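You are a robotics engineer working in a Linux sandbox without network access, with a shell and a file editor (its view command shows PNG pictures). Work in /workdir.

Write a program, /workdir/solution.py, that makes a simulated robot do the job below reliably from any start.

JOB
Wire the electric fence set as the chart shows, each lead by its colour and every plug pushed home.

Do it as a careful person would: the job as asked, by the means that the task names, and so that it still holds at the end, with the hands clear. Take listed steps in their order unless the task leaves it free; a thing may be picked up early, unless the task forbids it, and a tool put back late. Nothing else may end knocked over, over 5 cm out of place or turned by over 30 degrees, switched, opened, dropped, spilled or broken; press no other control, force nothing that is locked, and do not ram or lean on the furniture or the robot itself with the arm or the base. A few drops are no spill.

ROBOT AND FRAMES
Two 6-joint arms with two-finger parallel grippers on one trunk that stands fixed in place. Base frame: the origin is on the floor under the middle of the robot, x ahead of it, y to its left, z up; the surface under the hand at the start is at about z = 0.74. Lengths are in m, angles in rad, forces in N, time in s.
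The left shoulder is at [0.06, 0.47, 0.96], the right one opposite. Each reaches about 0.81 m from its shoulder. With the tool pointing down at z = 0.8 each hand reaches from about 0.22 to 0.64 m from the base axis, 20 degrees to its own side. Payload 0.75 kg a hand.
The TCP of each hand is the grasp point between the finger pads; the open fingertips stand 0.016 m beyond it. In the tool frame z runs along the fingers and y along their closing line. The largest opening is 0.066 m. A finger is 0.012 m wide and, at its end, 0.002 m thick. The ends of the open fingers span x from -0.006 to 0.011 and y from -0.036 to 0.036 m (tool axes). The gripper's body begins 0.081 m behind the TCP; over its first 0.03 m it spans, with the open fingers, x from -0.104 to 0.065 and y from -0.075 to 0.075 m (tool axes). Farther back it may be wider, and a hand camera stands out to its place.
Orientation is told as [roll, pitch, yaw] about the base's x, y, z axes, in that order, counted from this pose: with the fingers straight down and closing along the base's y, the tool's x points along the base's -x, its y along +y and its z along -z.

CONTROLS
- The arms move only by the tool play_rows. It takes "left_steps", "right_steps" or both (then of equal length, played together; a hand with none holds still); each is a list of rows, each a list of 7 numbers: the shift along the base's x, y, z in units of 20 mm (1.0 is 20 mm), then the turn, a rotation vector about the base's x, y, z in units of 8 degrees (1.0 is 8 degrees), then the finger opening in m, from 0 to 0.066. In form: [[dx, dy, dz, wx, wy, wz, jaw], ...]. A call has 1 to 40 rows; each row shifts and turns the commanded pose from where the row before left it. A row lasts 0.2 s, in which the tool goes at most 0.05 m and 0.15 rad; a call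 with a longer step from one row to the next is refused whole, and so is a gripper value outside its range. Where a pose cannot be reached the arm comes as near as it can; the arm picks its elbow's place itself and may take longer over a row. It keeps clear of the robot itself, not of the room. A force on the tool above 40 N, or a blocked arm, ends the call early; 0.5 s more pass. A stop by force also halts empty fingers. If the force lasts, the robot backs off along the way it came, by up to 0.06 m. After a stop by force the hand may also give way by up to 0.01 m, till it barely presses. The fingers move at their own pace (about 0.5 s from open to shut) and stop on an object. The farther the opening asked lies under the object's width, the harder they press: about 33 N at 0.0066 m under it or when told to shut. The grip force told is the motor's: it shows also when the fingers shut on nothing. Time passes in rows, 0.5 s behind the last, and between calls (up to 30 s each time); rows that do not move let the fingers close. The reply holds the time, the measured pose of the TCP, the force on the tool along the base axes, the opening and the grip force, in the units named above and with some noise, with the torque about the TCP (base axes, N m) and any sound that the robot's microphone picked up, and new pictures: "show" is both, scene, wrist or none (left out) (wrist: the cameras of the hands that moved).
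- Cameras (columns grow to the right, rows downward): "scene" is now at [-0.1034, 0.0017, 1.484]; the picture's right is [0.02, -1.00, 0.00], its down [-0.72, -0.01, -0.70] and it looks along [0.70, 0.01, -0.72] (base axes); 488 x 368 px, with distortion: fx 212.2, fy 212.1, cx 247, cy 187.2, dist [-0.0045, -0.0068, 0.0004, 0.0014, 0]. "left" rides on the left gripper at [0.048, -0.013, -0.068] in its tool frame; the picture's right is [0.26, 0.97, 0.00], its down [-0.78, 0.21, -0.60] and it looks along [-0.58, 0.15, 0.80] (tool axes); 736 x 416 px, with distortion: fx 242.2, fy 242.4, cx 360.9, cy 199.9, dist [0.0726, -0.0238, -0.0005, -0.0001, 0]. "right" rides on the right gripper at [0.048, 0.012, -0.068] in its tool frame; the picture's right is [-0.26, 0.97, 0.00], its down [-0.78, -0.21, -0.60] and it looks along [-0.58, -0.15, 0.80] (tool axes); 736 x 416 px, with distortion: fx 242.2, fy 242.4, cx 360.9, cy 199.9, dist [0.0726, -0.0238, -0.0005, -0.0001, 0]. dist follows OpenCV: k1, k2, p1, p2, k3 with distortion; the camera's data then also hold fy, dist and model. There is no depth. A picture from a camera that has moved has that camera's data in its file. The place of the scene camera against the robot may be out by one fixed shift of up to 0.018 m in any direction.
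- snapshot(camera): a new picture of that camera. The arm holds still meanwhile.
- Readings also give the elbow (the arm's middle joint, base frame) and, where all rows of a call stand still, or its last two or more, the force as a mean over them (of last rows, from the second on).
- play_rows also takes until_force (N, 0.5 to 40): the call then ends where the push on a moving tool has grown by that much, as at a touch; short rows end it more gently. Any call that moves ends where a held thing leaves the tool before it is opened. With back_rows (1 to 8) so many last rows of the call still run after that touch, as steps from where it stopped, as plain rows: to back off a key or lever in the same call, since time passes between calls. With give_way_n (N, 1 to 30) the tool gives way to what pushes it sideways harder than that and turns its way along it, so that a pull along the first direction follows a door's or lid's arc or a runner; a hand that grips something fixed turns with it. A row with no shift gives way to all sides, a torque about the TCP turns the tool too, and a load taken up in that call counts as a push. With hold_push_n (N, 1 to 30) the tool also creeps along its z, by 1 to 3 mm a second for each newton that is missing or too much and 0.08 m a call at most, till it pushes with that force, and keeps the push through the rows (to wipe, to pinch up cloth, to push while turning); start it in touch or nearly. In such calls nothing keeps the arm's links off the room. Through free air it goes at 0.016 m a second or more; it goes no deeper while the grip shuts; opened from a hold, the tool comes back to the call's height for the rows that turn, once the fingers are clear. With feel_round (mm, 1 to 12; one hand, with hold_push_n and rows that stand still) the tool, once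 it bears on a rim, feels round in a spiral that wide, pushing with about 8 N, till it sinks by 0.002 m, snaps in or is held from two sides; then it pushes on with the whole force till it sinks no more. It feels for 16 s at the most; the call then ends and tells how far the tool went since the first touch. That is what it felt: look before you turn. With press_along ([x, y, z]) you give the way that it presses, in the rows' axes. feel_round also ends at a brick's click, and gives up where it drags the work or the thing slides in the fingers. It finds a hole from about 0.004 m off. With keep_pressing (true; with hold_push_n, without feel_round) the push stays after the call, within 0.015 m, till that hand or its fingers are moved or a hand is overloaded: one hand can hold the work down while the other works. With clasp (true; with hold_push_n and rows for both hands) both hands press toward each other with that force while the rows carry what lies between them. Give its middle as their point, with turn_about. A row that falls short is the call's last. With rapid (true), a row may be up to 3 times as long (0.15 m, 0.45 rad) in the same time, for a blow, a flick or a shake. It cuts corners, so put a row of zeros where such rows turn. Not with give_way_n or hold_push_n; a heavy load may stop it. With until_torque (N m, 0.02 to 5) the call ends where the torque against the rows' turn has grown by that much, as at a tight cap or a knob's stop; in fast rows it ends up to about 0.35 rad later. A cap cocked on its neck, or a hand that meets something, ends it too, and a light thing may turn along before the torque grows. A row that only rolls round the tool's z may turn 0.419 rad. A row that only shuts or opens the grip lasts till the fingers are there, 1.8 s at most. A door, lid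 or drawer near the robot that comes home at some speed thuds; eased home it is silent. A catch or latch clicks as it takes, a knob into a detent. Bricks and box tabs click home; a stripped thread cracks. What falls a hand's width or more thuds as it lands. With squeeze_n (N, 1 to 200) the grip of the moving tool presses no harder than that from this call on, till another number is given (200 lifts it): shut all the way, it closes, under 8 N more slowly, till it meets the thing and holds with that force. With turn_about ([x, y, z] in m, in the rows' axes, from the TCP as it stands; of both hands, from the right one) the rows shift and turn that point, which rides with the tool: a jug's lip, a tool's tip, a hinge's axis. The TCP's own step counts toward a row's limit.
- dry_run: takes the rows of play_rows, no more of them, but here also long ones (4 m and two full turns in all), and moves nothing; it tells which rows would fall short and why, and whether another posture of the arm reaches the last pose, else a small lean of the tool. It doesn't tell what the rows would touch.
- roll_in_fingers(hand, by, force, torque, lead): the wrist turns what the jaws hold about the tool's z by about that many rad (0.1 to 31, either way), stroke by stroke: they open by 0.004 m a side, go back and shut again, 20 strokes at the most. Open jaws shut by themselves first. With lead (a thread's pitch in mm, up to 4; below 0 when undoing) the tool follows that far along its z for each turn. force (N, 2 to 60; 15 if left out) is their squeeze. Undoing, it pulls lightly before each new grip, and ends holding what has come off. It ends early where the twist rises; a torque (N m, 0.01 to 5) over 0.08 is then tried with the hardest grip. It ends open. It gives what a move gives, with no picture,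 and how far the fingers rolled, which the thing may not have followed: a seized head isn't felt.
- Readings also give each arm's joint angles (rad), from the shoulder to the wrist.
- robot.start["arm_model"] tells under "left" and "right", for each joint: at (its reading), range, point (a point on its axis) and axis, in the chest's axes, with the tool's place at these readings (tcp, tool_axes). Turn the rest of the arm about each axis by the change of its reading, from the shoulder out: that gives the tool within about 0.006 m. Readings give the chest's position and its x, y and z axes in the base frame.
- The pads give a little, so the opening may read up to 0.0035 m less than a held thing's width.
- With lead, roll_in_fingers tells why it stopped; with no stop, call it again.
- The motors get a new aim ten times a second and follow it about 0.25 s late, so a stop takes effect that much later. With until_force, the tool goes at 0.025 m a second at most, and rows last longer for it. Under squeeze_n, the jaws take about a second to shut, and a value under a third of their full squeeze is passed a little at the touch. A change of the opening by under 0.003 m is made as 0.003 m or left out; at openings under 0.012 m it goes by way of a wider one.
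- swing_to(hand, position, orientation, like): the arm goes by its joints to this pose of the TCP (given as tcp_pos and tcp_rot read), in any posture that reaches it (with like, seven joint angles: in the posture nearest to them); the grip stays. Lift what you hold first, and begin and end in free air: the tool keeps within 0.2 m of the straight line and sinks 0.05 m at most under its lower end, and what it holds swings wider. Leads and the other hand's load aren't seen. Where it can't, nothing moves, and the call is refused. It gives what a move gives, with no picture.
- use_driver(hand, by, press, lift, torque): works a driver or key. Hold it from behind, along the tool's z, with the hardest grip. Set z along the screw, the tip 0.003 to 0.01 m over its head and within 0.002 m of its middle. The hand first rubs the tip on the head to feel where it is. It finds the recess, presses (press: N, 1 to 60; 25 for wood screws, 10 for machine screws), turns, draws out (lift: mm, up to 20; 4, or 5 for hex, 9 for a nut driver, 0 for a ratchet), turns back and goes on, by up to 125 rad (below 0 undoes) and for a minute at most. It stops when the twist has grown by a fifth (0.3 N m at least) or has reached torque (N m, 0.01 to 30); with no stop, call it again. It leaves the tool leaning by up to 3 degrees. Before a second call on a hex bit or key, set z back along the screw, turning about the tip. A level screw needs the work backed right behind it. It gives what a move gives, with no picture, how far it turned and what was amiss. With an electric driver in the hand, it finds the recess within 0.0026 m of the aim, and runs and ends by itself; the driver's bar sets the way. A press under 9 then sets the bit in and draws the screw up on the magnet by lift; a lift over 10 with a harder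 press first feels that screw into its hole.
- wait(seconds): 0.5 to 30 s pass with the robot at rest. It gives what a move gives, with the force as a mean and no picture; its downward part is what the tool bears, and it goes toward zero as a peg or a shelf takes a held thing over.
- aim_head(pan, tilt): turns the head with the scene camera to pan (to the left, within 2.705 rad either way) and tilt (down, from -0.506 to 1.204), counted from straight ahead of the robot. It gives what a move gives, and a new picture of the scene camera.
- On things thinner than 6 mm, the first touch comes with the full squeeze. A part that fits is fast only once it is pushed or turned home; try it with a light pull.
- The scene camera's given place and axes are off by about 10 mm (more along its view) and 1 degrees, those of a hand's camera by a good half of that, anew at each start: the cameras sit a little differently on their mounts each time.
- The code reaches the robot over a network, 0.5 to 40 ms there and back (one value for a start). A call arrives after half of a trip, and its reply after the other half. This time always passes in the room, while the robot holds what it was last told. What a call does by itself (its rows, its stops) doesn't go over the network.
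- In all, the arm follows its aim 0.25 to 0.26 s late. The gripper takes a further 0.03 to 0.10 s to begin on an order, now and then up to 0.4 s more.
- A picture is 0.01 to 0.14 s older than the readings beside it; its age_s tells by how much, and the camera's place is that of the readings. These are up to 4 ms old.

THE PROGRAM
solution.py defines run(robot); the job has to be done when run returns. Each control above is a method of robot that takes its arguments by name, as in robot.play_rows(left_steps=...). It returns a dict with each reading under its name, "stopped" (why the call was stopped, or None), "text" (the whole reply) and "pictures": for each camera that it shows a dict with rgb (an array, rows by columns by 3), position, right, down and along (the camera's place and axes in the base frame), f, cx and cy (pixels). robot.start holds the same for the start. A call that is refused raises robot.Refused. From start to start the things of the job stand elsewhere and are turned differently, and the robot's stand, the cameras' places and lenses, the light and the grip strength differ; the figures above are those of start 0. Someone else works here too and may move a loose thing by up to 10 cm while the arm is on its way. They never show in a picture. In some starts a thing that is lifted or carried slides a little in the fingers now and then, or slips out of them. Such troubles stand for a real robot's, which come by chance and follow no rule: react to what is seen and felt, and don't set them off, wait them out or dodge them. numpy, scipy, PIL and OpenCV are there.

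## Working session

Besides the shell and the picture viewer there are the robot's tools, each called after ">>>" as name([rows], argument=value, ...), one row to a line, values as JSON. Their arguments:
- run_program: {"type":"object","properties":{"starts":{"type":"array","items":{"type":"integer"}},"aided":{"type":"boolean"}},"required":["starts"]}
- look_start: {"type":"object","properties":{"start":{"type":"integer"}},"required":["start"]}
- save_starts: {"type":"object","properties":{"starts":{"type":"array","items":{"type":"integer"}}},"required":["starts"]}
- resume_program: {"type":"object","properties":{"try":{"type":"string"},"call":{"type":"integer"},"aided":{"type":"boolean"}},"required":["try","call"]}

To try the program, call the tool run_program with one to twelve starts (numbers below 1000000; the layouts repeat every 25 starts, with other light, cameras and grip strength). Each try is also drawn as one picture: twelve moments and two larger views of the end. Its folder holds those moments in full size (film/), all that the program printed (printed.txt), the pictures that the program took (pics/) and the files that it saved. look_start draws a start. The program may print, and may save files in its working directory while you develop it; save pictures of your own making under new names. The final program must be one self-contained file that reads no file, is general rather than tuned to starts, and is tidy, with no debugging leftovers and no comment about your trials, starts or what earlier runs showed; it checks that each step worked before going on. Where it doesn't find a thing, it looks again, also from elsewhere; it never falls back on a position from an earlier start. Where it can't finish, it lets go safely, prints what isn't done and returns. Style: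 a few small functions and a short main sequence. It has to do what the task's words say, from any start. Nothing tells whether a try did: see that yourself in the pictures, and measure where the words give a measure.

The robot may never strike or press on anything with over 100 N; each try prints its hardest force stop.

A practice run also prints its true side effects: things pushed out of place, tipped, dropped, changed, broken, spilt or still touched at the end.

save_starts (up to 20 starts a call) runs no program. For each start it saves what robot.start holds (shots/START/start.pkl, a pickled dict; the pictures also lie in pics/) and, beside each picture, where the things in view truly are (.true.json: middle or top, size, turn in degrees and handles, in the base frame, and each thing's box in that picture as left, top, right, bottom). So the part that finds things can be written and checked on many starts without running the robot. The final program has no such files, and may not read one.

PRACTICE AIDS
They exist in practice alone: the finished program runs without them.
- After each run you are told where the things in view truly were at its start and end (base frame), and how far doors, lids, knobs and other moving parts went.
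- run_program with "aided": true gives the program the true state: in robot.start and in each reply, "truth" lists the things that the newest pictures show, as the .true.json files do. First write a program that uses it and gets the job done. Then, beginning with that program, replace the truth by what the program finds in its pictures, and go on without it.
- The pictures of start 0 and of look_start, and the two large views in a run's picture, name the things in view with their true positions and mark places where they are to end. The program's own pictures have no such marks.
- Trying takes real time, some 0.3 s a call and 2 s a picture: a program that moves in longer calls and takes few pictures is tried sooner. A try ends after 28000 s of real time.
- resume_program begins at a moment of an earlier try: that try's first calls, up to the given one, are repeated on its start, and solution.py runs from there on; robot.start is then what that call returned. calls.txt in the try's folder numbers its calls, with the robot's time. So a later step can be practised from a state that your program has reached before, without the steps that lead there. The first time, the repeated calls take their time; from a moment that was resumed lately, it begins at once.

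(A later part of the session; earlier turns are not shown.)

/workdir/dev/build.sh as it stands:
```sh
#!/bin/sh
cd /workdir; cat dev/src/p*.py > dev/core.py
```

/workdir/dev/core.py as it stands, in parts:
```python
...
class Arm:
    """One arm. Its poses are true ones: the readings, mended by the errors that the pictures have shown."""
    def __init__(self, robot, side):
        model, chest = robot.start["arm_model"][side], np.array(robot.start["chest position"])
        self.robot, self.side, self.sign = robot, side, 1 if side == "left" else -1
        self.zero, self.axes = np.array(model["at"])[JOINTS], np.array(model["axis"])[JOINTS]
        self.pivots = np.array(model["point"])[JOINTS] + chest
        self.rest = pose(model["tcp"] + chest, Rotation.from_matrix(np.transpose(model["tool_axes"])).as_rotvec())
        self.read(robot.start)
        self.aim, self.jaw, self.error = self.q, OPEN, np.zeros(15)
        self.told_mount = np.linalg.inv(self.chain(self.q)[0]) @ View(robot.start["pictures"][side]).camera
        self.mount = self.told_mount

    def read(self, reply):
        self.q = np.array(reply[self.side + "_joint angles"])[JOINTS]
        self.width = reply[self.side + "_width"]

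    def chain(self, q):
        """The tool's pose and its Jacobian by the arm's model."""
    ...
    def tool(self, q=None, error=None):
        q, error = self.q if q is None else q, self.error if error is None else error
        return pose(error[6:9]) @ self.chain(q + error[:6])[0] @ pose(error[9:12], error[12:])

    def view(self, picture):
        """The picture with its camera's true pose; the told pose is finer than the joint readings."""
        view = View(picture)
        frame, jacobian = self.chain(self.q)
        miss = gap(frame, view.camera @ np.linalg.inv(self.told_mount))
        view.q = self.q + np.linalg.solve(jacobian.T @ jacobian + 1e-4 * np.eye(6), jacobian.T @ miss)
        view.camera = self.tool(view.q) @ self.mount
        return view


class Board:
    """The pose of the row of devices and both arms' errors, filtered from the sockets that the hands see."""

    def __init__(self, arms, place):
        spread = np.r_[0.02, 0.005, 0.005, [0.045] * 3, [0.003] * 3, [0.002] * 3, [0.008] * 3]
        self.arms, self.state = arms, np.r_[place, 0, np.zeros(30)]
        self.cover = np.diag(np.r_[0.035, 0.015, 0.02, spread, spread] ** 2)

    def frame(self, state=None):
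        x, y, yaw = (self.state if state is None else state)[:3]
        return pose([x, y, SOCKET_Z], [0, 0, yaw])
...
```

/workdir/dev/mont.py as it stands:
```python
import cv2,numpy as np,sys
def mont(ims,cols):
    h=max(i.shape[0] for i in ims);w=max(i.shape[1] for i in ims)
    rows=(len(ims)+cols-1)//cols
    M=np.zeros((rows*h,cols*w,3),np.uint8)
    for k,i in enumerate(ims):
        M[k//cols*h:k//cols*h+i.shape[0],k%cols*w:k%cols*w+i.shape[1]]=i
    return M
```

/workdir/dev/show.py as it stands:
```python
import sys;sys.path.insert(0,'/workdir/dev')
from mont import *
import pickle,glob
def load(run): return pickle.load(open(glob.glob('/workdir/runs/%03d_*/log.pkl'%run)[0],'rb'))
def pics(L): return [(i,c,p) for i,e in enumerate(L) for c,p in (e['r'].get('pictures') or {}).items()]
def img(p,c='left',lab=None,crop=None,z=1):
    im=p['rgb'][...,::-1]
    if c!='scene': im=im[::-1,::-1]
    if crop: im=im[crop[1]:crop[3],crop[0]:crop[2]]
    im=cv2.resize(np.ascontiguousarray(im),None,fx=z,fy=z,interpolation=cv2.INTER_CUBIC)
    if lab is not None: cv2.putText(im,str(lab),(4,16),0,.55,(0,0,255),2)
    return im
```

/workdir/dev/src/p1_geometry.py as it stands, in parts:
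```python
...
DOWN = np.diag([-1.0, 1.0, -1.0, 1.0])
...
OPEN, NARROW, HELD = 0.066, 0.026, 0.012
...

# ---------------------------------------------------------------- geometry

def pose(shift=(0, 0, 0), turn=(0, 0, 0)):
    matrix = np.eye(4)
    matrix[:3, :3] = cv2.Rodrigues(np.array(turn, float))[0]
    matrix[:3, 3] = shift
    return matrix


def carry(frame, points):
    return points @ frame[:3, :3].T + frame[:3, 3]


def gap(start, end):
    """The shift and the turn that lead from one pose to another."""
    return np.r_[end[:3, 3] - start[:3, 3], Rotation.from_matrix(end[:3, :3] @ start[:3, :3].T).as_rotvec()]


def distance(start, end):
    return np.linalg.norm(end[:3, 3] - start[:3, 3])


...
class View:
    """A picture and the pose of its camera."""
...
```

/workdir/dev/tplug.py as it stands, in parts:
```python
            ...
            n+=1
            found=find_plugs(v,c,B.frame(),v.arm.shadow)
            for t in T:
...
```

```bash
cd /workdir; cat runs/011*/solution.py; cat runs/011*/calls.txt | head -50 | cut -c1-160; python3 - <<'E'
import sys;sys.path.insert(0,'dev')
from show import *
L=load(11)
print(L[5]['r']['text'])
print(L[5]['r'].keys())
import json
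print(L[0]['r']['arm_model'])
print([ (t['name'],t['centre'],t.get('yaw'),t['size']) for t in L[0]['r']['truth']])
E
```

```text
import sys;sys.path.insert(0,'/workdir/dev')
from arm import *
KP=np.array([43,265,227,78,37,10.4])
def run(robot):
    io=Log(robot);l=Arm(io,'left');r=Arm(io,'right')
    for a in(l,r): a.up[1]-=0.02;a.down[1]-=0.02;a.up[2]-=0.006;a.down[2]-=0.006
    r.swing([0.36,-0.25,0.95],rot([0,-0.2,0]))
    l.swing([0.33,0.15,0.95],rot([0,-0.5,0]))
    l.jaw=0.03
    l.line([0.313,0.027,0.85],[0,-30,3])
    l.line([0.313,0.027,0.785],[0,-30,3])
    l.line([0.313,0.027,0.765],[0,-30,3],step=0.005)
    l.line([0.313,0.027,0.755],[0,-30,3],step=0.005)
    l.grip(0.0)
    l.line([0.313,0.027,0.80],[0,-30,3],step=0.01)
    l.line([0.42,0.148,0.80],[0,-30,0])
    r.line([0.40,0.0,0.85],[0,-30,60])
    r.line([0.445,0.04,0.815],[0,-30,60])
    l.line([0.43,0.144,0.806],[0,-30,0])
    l.line([0.44,0.144,0.806],[0,-30,0])
    def push(F,**kw):
        _,_,J=l.K.fk(l.q,True)
        a=base+J[:3].T@np.array(F)/KP
        r_=l.play([(l.aim+a)/2,a],**kw)
        print(io.tag,F,(l.pose[0]*1e3).round(1),np.degrees(rpy(l.pose[1])).round(1),'lag',((l.aim-l.q)*1e3).round().astype(int),r_['left_wrist_force'])
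    for y,z in[(0.1475,0.806)]:
        io.tag='probe'
        io.save();l.line([0.447,y,z],[0,-30,0],learn=False)
        l.line([0.453,y,z],[0,-30,0],step=0.003)
        l.line([0.458,y,z],[0,-30,0],step=0.003,show='wrist')
        l.line([0.466,y,z],[0,-30,0],step=0.003,learn=False)
        base=l.aim.copy()
        io.tag='push'
        push([2,0,0]);push([3,0,0]);push([4,0,0],show='wrist');io.call('snapshot',camera='right')
        if True:
            for F in range(5,17,1): push([F,0,0],show='wrist' if F in(10,16) else 'none')
            io.call('snapshot',camera='right')
            break
        push([0,0,0])
    for F in(8,0,-2,-4,-6,-7,-8,-9,-10,-12,-14): 
        push([F,0,0],show='wrist' if F==0 else 'none')
        if l.pose[0][0]<0.462: break
    io.save()
1 1.5 s swing_to
2 3.2 s swing_to
3 5.3 s play_rows
4 6.6 s play_rows
5 8.0 s play_rows
6 9.1 s play_rows
7 10.4 s play_rows
8 11.9 s play_rows
9 14.5 s play_rows
10 17.8 s play_rows
11 19.1 s play_rows
12 19.8 s play_rows
13 20.6 s play_rows
14 21.3 s play_rows
15 22.2 s play_rows
16 23.1 s play_rows
17 24.3 s play_rows
18 25.2 s play_rows
19 26.1 s play_rows
20 27.0 s play_rows
21 27.1 s snapshot
22 28.0 s play_rows
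23 28.9 s play_rows
24 29.8 s play_rows
25 30.8 s play_rows
26 31.7 s play_rows
27 32.6 s play_rows
28 33.6 s play_rows
29 34.5 s play_rows
30 35.5 s play_rows
31 36.4 s play_rows
32 37.3 s play_rows
33 38.2 s play_rows
34 38.2 s snapshot
35 39.2 s play_rows
36 40.1 s play_rows
37 41.0 s play_rows
38 42.0 s play_rows
39 43.0 s play_rows
40 43.9 s play_rows
41 44.8 s play_rows
42 45.7 s play_rows
43 46.6 s play_rows
time: 8.0
left_tcp_pos: [0.3131, 0.0256, 0.7658]
left_tcp_rot: [0.0, -0.522, 0.045]
left_wrist_force: [-3.5, 8.7, 4.0]
left_wrist_torque: [0.2, 0.01, 0.21]
left_width: 0.03
left_gripper_force: 0.0
left_joint angles: [1.241, 0.756, 0.0, 1.536, -0.709, 0.824, 1.772]
left_elbow: [0.1408, 0.2341, 1.137]
right_tcp_pos: [0.3585, -0.2511, 0.946]
right_tcp_rot: [-0.007, -0.19, 0.003]
right_wrist_force: [-1.7, -0.3, 1.2]
right_wrist_torque: [-0.04, -0.08, 0.0]
right_width: 0.066
right_gripper_force: 0.1
right_joint angles: [0.702, 0.017, 0.0, 1.951, -0.147, 1.035, 0.763]
right_elbow: [0.1099, -0.428, 1.2589]
left joints allow a turn about the tool's z of: [2.269, -1.222]
chest position: [0.0001, -0.0001, 0.9602]
chest axes: [[1.0, 0.0, 0.0], [0.0, 1.0, 0.0], [0.0, 0.0, 1.0]]
head pan, tilt: [0.016, 0.801]
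dict_keys(['stopped', 'text', 'time', 'left_tcp_pos', 'left_tcp_rot', 'left_wrist_force', 'left_wrist_torque', 'left_width', 'left_gripper_force', 'left_joint angles', 'left_elbow', 'right_tcp_pos', 'right_tcp_rot', 'right_wrist_force', 'right_wrist_torque', 'right_width', 'right_gripper_force', 'right_joint angles', 'right_elbow', "left joints allow a turn about the tool's z of", 'chest position', 'chest axes', 'head pan, tilt', 'truth', 'pictures'])
{'left': {'at': [1.07949, 0.43424, 0.0, 1.00723, -0.00052, 1.71793, 1.07408], 'range': [[-3.05433, 3.05433], [-1.81514, 1.22173], [0.0, 0.0], [0.03491, 3.10669], [-3.05433, 3.05433], [-1.8326, 2.19911], [-3.05433, 3.05433]], 'point': [[0.06, 0.47, -0.048], [0.06, 0.47, 0.0], [0.06, 0.47, 0.0], [0.145, 0.3111, 0.2471], [0.2386, 0.1362, 0.2729], [0.2854, 0.0488, 0.2858], [0.2846, 0.0504, 0.1811]], 'axis': [[0.0, 0.0, -1.0], [0.8817, 0.4718, 0.0], [0.0, 0.0, 0.0], [0.8817, 0.4718, 0.0], [-0.4679, 0.8743, -0.129], [0.8817, 0.4719, 0.0005], [0.0079, -0.0158, 0.9998]], 'slides': [False, False, False, False, False, False, False], 'tcp': [0.2839, 0.052, 0.0861], 'tool_axes': [[-1.0, 0.0044, 0.0072], [0.0045, 0.9999, 0.0158], [-0.0072, 0.0158, -0.9998]]}, 'right': {'at': [0.66654, -0.04992, 0.0, 1.53606, 0.00192, 1.67168, 0.6634], 'range': [[-3.05433, 3.05433], [-1.81514, 1.22173], [0.0, 0.0], [0.03491, 3.10669], [-3.05433, 3.05433], [-1.8326, 2.19911], [-3.05433, 3.05433]], 'point': [[0.06, -0.47, -0.0481], [0.06, -0.47, 0.0], [0.06, -0.47, 0.0], [0.095, -0.4425, 0.3026], [0.2516, -0.3193, 0.3195], [0.3299, -0.2576, 0.3279], [0.3285, -0.2585, 0.2232]], 'axis': [[0.0, 0.0, 1.0], [-0.6183, 0.7859, 0.0], [0.0, 0.0, 0.0], [-0.6183, 0.7859, 0.0], [0.7831, 0.6161, 0.0845], [-0.6184, 0.7858, 0.002], [-0.0141, -0.0086, -0.9999]], 'slides':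 [False, False, False, False, False, False, False], 'tcp': [0.3272, -0.2594, 0.1282], 'tool_axes': [[-0.9999, -0.0025, 0.0133], [-0.0026, 1.0, -0.0086], [-0.0133, -0.0086, -0.9999]]}}Traceback (most recent call last):
  File "<stdin>", line 8, in <module>
KeyError: 'size'
```

```bash
cd /workdir; sh dev/build.sh; sed -i 's/found=find_plugs(v,c,B.frame(),v.arm.shadow)/found=[(P,1.5) for P in find_plugs(v,c,B.frame(),v.arm.shadow)]/' dev/tplug.py; time python3 dev/tplug.py
```

```text
missed 9
111 5 0.08058915853500366 [[-10.08  -7.14  -2.92   1.5 ]
 [ -2.58  -2.79  -0.75   1.5 ]
 [ -0.23  -0.28   0.71   1.5 ]
 [  3.26   5.73   3.22   1.5 ]
 [  7.24   7.65  10.05   1.5 ]]
real	0m40.993s
user	0m36.770s
sys	0m4.986s
```

View /tmp/m.png

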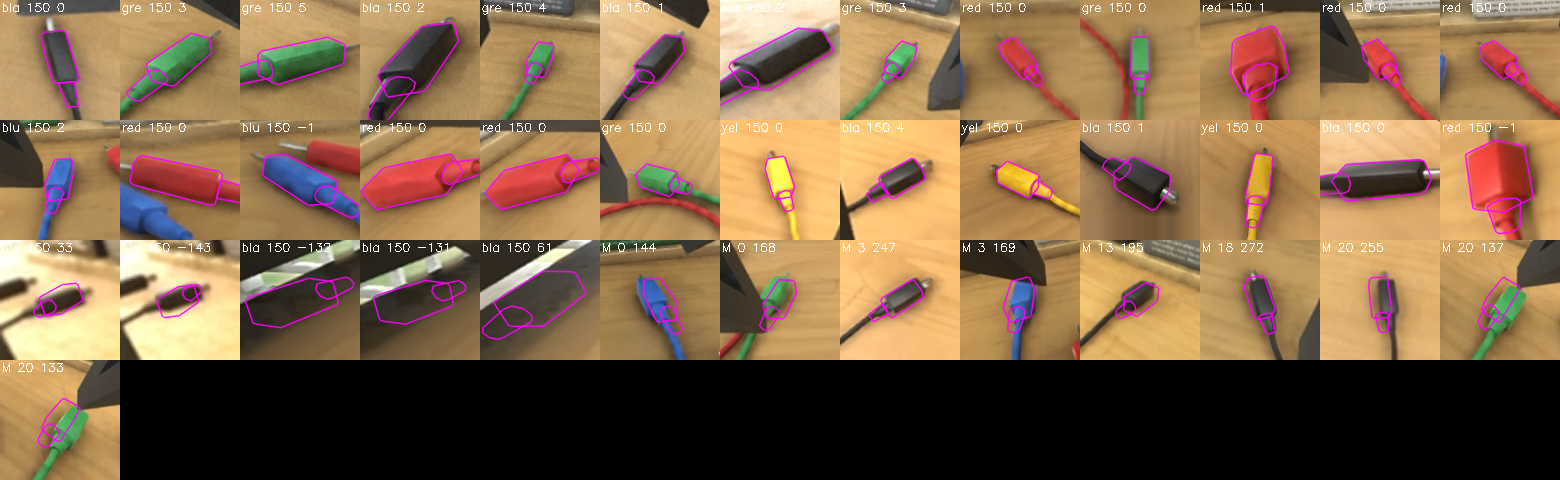

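View /workdir/runs/011_start0/film.png

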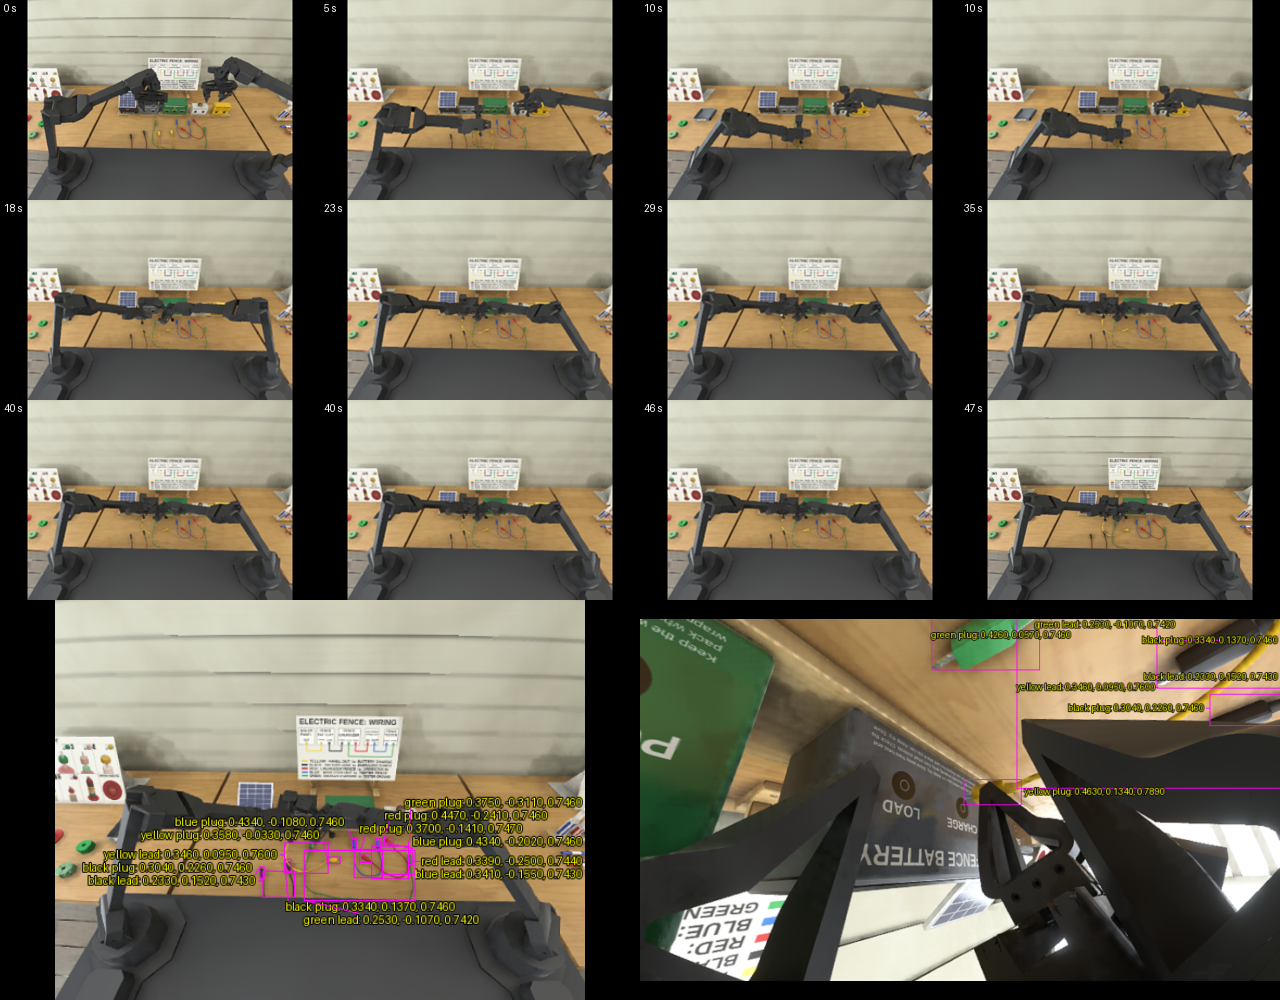

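```bash
cd /workdir; python3 - <<'E'
import sys;sys.path.insert(0,'dev')
from show import *
import numpy as np
np.set_printoptions(precision=1,suppress=True,linewidth=200)
L=load(11);P=[p for p in pics(L) if p[1]=='left']
L2=pickle.load(open('runs/012_start0/log.pkl','rb'))
F=[(i,c,p) for i,c,p in pics(L2) if L2[i]['tag']=='finger']
ims=[img(p,c,i) for i,c,p in [P[1],P[3],F[2],F[3]]]
cv2.imwrite('/tmp/m.png',mont(ims,2))
for s in (0,3,7):
  L2=pickle.load(open('runs/012_start%d/log.pkl'%s,'rb'))
  for i in range(4,9):
    e=L2[i];print(i,e['tag'],e['r']['time'],(e['aim']-np.array(e['r']['left_joint angles'])[[0,1,3,4,5,6]])*1e3,e['r']['left_width'])
E
```

```text
4  7.0 [  0.4   1.9 -19.6   5.5   0.7  -0.1] 0.066
5 finger 8.2 [  0.4  -0.1 -17.6   5.5   2.7  -1.1] 0.066
6 finger 9.5 [  0.4  -3.1 -13.6   5.5   0.7  -1.1] 0.04
7 finger 10.8 [  0.4  -9.1 -10.6   5.5  -1.3  -1.1] 0.026
8 finger 12.2 [  0.4  -9.1 -10.6   2.5   0.7  -0.1] 0.012
4  7.2 [  1.9  -3.1 -12.5   4.5  -1.4   1.7] 0.066
5 finger 8.3 [  1.9  -5.1 -12.5   4.5  -1.4   1.7] 0.066
6 finger 9.7 [ -0.1  -5.1 -10.5   4.5  -1.4  -1.3] 0.0399
7 finger 11.0 [-0.1 -7.1 -6.5  4.5 -1.4 -1.3] 0.0261
8 finger 12.3 [-0.1 -7.1 -6.5  4.5 -1.4 -1.3] 0.012
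4  7.6 [ -3.   -2.2 -17.5   5.4   2.6  -7.3] 0.066
5 finger 8.7 [ -3.   -3.2 -17.5   0.4   3.6  -5.3] 0.066
6 finger 10.1 [ -3.   -3.2 -15.5   0.4   3.6  -5.3] 0.04
7 finger 11.4 [ -5.   -3.2 -15.5   0.4   5.6  -5.3] 0.026
8 finger 12.8 [ -3.   -7.2 -12.5   0.4   3.6  -5.3] 0.0121
```

View /tmp/m.png

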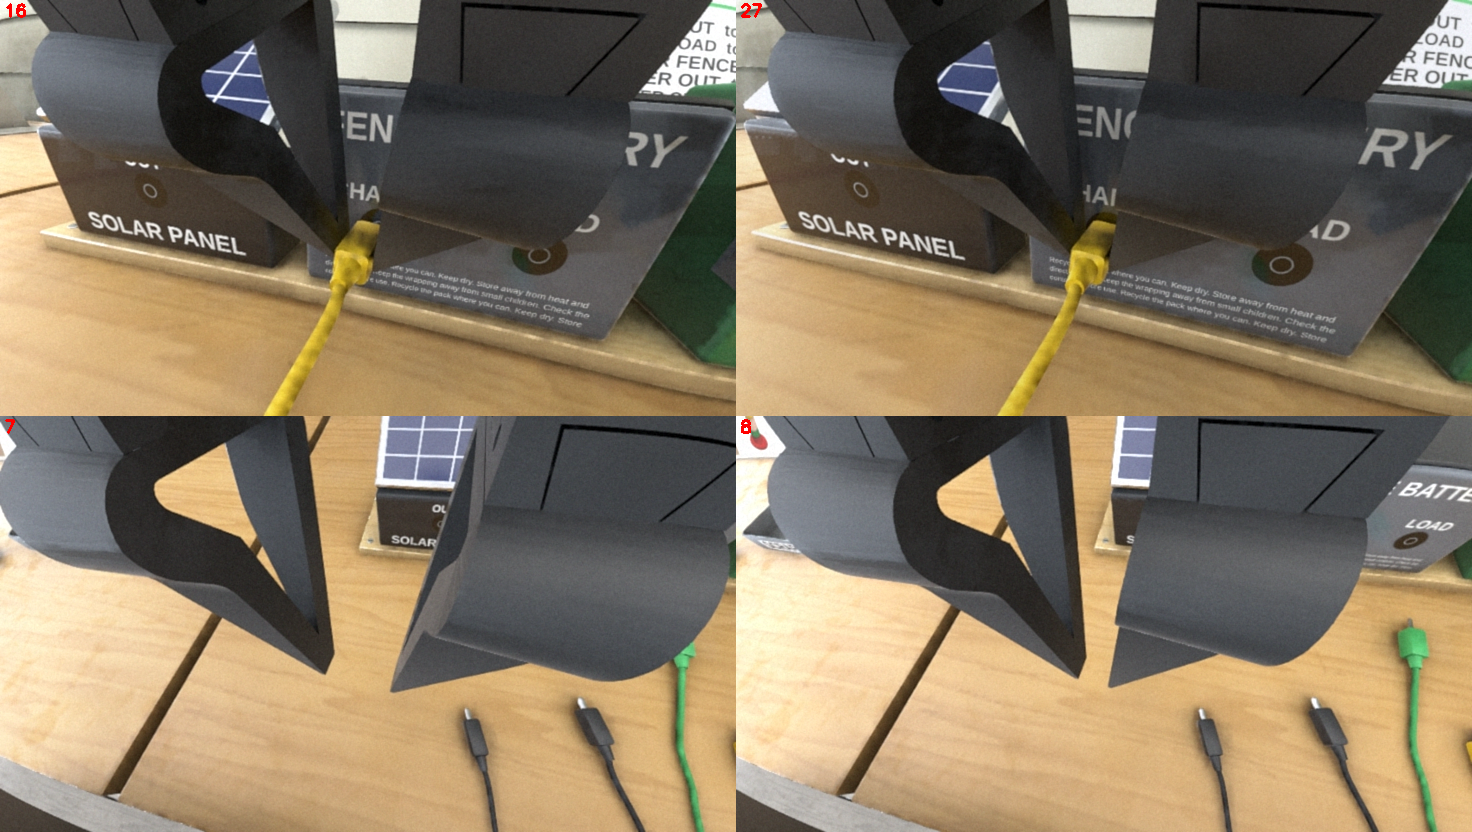

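```bash
cd /workdir; df -h . | tail -1; du -sh runs; ls runs/012_start0/pics | head -8; cat runs/012_start0/pics/$(ls runs/012_start0/pics | grep json | grep -v true | sed -n 5p); python3 - <<'E'
import sys;sys.path.insert(0,'dev')
from show import *
L=load(11)
for e in L:
    if e['name']=='snapshot': print(e['r'].keys(),e['r']['text']);break
print([t for t in L[0]['r']['truth']][:3])
import glob
for f in glob.glob('runs/0*/log.pkl'):
    for e in pickle.load(open(f,'rb')):
        if e['r'].get('stopped') or 'reach' in e['r']['text']: print(f,e['r']['stopped'],[l[:200] for l in e['r']['text'].split('\n') if 'reach' in l])
E
```

```text
/dev/vda        252G  2.3G   79G   3% /
585M	runs
000_left.json
000_left.png
000_right.json
000_right.png
000_scene.json
000_scene.png
003_scene.json
003_scene.png
{"position": [0.2655, 0.2873, 0.9764], "right": [-0.255, 0.9662, 0.038], "down": [0.8621, 0.2094, 0.4615], "along": [0.4379, 0.1505, -0.8863], "f": 242.2, "cx": 360.9, "cy": 199.9, "fy": 242.4, "dist": [0.0726, -0.0238, -0.0005, -0.0001, 0], "model": "radial", "age_s": 0.027}dict_keys(['stopped', 'text', 'taken', 'truth', 'pictures']) taken
[{'name': 'yellow lead', 'centre': [0.248, -0.026, 0.745], 'corners': [[0.318, -0.067, 0.746], [0.306, 0.026, 0.746], [0.211, 0.005, 0.747], [0.218, -0.061, 0.746]], 'top_z': 0.747}, {'name': 'yellow plug', 'centre': [0.332, 0.027, 0.746], 'size': [0.013, 0.013, 0.038], 'yaw': -87.0, 'tilt': 90, 'foot_top_z': [0.74, 0.753]}, {'name': 'yellow plug', 'centre': [0.344, -0.064, 0.746], 'size': [0.013, 0.013, 0.038], 'yaw': -85.0, 'tilt': 90, 'foot_top_z': [0.74, 0.753]}]
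runs/012_start7/log.pkl stopped in row 9 (left hand): the force on the tool passed its limit at 47 N (the readings are from after the stop); the commanded pose is now the measured one []
runs/012_start7/log.pkl stopped in row 7 (left hand): the force on the tool passed its limit at 53 N (the readings are from after the stop); the commanded pose is now the measured one []
runs/012_start7/log.pkl stopped in row 7 (left hand): the force on the tool passed its limit at 48 N (the readings are from after the stop); the commanded pose is now the measured one []
runs/012_start7/log.pkl stopped in row 5 (left hand): the force on the tool passed its limit at 46 N (the readings are from after the stop); the commanded pose is now the measured one []
runs/012_start7/log.pkl stopped in row 13 (right hand): the force on the tool passed its limit at 40 N (the readings are from after the stop); the commanded pose is now the measured one []
runs/012_start7/log.pkl stopped in row 5 (right hand): the force on the tool passed its limit at 46 N (the readings are from after the stop); the commanded pose is now the measured one []
runs/012_start7/log.pkl stopped in row 3 (right hand): the force on the tool passed its limit at 49 N (the readings are from after the stop); the commanded pose is now the measured one []
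runs/012_start7/log.pkl stopped in row 4 (right hand): the force on the tool passed its limit at 40 N (the readings are from after the stop); the commanded pose is now the measured one []
runs/012_start7/log.pkl stopped in row 3 (right hand): the force on the tool passed its limit at 48 N (the readings are from after the stop); the commanded pose is now the measured one []
runs/012_start7/log.pkl stopped in row 3 (right hand): the force on the tool passed its limit at 45 N (the readings are from after the stop); the commanded pose is now the measured one []
runs/012_start7/log.pkl stopped in row 5 (right hand): the force on the tool passed its limit at 55 N (the readings are from after the stop); the commanded pose is now the measured one []
runs/012_start7/log.pkl stopped in row 4 (right hand): the force on the tool passed its limit at 43 N (the readings are from after the stop); the commanded pose is now the measured one []
runs/012_start7/log.pkl stopped in row 4 (right hand): the force on the tool passed its limit at 44 N (the readings are from after the stop); the commanded pose is now the measured one []Traceback (most recent call last):
  File "<stdin>", line 10, in <module>
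KeyError: 'r'
```

```bash
cd /workdir; python3 - <<'E'
s=open('dev/src/p3_arm.py').read()
i=s.index('\n\nclass Board:')
open('dev/src/p4_board.py','w').write(s[i:])
s=s[:i]
s=s.replace("""        self.aim, self.jaw, self.error = self.q, OPEN, np.zeros(15)
""","""        self.aim, self.jaw, self.error, self.heard = self.q, OPEN, np.zeros(15), ""
        self.sag, self.friction = SAG.copy(), FRICTION.copy()
""")
s=s.replace('''    def view(self, picture):
        """The picture with its camera's true pose; the told pose is finer than the joint readings."""
        view = View(picture)
''','''    def look(self):
        """A new picture with its camera's true pose; the told pose is finer than the joint readings."""
        view = View(self.robot.snapshot(camera=self.side)["pictures"][self.side])
''')
s+='''
    def solve(self, target, spare=0.0):
        """The joint angles for a pose, or None where they come too near their limits."""
        x, y, _ = carry(target, np.array([0, 0, -0.2])) - self.pivots[0]
        q = np.array([-self.sign * np.arctan2(y, x), 0.5, 1.4, 0, 1.0, 0])
        q[5] = -gap(self.tool(q), target)[5] * self.axes[5, 2] * -1
        for _ in range(40):
            miss, jacobian = gap(self.tool(q), target), self.chain(q + self.error[:6])[1]
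            step = np.linalg.solve(jacobian.T @ jacobian + 1e-5 * np.eye(6), jacobian.T @ miss)
            q += step / max(1, 2 * np.abs(step).max())
            if q[4] + self.error[4] < 0:
                q[3:] = q[3] + np.pi, -q[4] - 2 * self.error[4], q[5] + np.pi
            if np.abs(miss).max() < 2e-5:
                q = (q + np.pi) % (2 * np.pi) - np.pi
                return q if np.all((q > LOWEST + spare) & (q < HIGHEST - spare)) else None
        return None

    def path(self, goal, stride):
        """Joint angles that take the fingers straight to a goal while the wrist turns evenly."""
        start, end = self.tool()[:3, 3], self.tool(goal)[:3, 3]
        count = int(max(np.linalg.norm(end - start) / stride, np.abs(goal - self.q).sum() / 0.13)) + 1
        way = np.linspace(self.q, goal, count + 1)
        for q, point in zip(way, np.linspace(start, end, count + 1)):
            for _ in range(3):
                q[:3] += np.linalg.solve(self.chain(q)[1][:3, :3], point - self.tool(q)[:3, 3])
        return way

    def play(self, aims):
        frames, rows = [self.chain(aim)[0] for aim in (self.aim, *aims)], []
        for shift in itertools.starmap(gap, zip(frames, frames[1:])):
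            parts = int(max(np.linalg.norm(shift[:3]) / 0.048, np.linalg.norm(shift[3:]) / 0.145)) + 1
            rows += [[*(shift / parts / ROW).tolist(), self.jaw]] * parts
        for first in range(0, len(rows), 40):
            reply = self.robot.play_rows(**{self.side + "_steps": rows[first:first + 40]})
            self.read(reply)
            self.heard += str(reply.get("heard", ""))
            if reply["stopped"] or "out of reach" in reply["text"]:
                self.aim = self.q
                raise Trouble(reply["stopped"] or "a pose is out of reach")
        self.aim = aims[-1]

    def move(self, target, stride=0.03, push=None):
        """Goes to a pose, aiming past the joints' friction. In touch, push is the force to add to that."""
        goal = self.solve(target)
        if goal is None:
            raise Trouble("a pose is out of reach")
        way = self.path(goal, stride)
        heading = np.sign(np.diff(way, axis=0)) * (np.ptp(way, axis=0) > 0.001)
        aims = way[1:] + self.sag + heading * self.friction
        if push is None:
            self.play([*aims, aims[-1], goal + self.sag])
            miss = np.clip(goal - self.q, -0.012, 0.012) * np.abs(heading[-1])
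            self.sag += 0.5 * miss
            self.friction = np.clip(self.friction + 0.2 * heading[-1] * miss, 0, 2 * FRICTION)
        else:
            self.play(aims + self.chain(goal)[1].T @ push / STIFFNESS)

    def hop(self, target, height):
        """Goes to a pose by way of a safe height."""
        for frame in (self.tool(), target):
            raised = pose([0, 0, height - frame[2, 3]]) @ frame
            if frame[2, 3] < height - 0.01 and self.solve(raised) is not None:
                self.move(raised)
        self.move(target)

    def grip(self, jaw):
        self.jaw = jaw
        self.play([self.q + self.sag] * 3)

    def park(self):
        """Takes the hand up and to its own side."""
        place = [0.33, 0.47 * self.sign, 1.0]
        if distance(self.tool(), pose(place)) > 0.05:
            if self.tool()[2, 3] < 0.94:
                self.hop(pose([0.33, np.clip(self.tool()[1, 3] * self.sign, 0.1, 0.47) * self.sign, 0.96]) @ DOWN, TRAVEL_Z)
            self.read(self.robot.swing_to(hand=self.side, position=place, orientation=[0, 0, 0]))
            self.aim = self.solve(pose(place) @ DOWN) + self.error[:6]
'''
open('dev/src/p3_arm.py','w').write(s)
s=open('dev/src/p1_geometry.py').read()
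s=s.replace('''

# ---------------------------------------------------------------- geometry''','''ROW = np.array([0.02] * 3 + [np.radians(8)] * 3)
TRAVEL_Z = 0.88
# For each joint: its limits, how far it sags and sticks behind its aim (rad), and its stiffness (N m per rad).
LOWEST, HIGHEST = np.array([-0.8, -1.5, 0.4, -3.0, 0.1, -3.02]), np.array([2.2, 1.2, 2.9, 3.0, 2.17, 3.02])
SAG, FRICTION = np.array([0, -16, -7, 0, 0, 0]) / 1000, np.array([2.5, 13.5, 8, 6, 4.5, 4]) / 1000
STIFFNESS = np.array([43, 265, 227, 78, 37, 10.4])


class Trouble(Exception):
    """A step did not work."""


# ---------------------------------------------------------------- geometry''')
open('dev/src/p1_geometry.py','w').write(s)
E
sh dev/build.sh; cat > dev/tik.py <<'E'
import sys;sys.path.insert(0,'/workdir/dev')
from core import *
import pickle,types,time
np.set_printoptions(precision=2,suppress=True)
st=pickle.load(open('/workdir/shots/0/start.pkl','rb'));rob=types.SimpleNamespace(start=st)
rng=np.random.default_rng(0)
for h in('left','right'):
    a=Arm(rob,h);print(a.axes);a.error=rng.normal(size=15)*np.r_[0.02, 0.005, 0.005, [0.045] * 3, [0.003] * 3, [0.002] * 3, [0.008] * 3]
    n=bad=0;t=time.time();T=0
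    while n<300:
        q=rng.uniform(LOWEST,HIGHEST);F=a.tool(q)
        if F[2,2]>-.6 or not(.2<F[0,3]<.55 and .74<F[2,3]<1.0 and abs(F[1,3])<.55):continue
        n+=1;t=time.time();s=a.solve(F);T+=time.time()-t
        if s is None or abs(s-q).max()>.01: bad+=1;print(q,s)
    print(bad,T/n)
E
python3 dev/tik.py | tail -40
```

```text
[[ 0.    0.   -1.  ]
 [ 0.88  0.47  0.  ]
 [ 0.88  0.47  0.  ]
 [-0.47  0.87 -0.13]
 [ 0.88  0.47  0.  ]
 [ 0.01 -0.02  1.  ]]
0 0.0023846975962320965
[[ 0.    0.    1.  ]
 [-0.62  0.79  0.  ]
 [-0.62  0.79  0.  ]
 [ 0.78  0.62  0.08]
 [-0.62  0.79  0.  ]
 [-0.01 -0.01 -1.  ]]
0 0.00249806801478068
```

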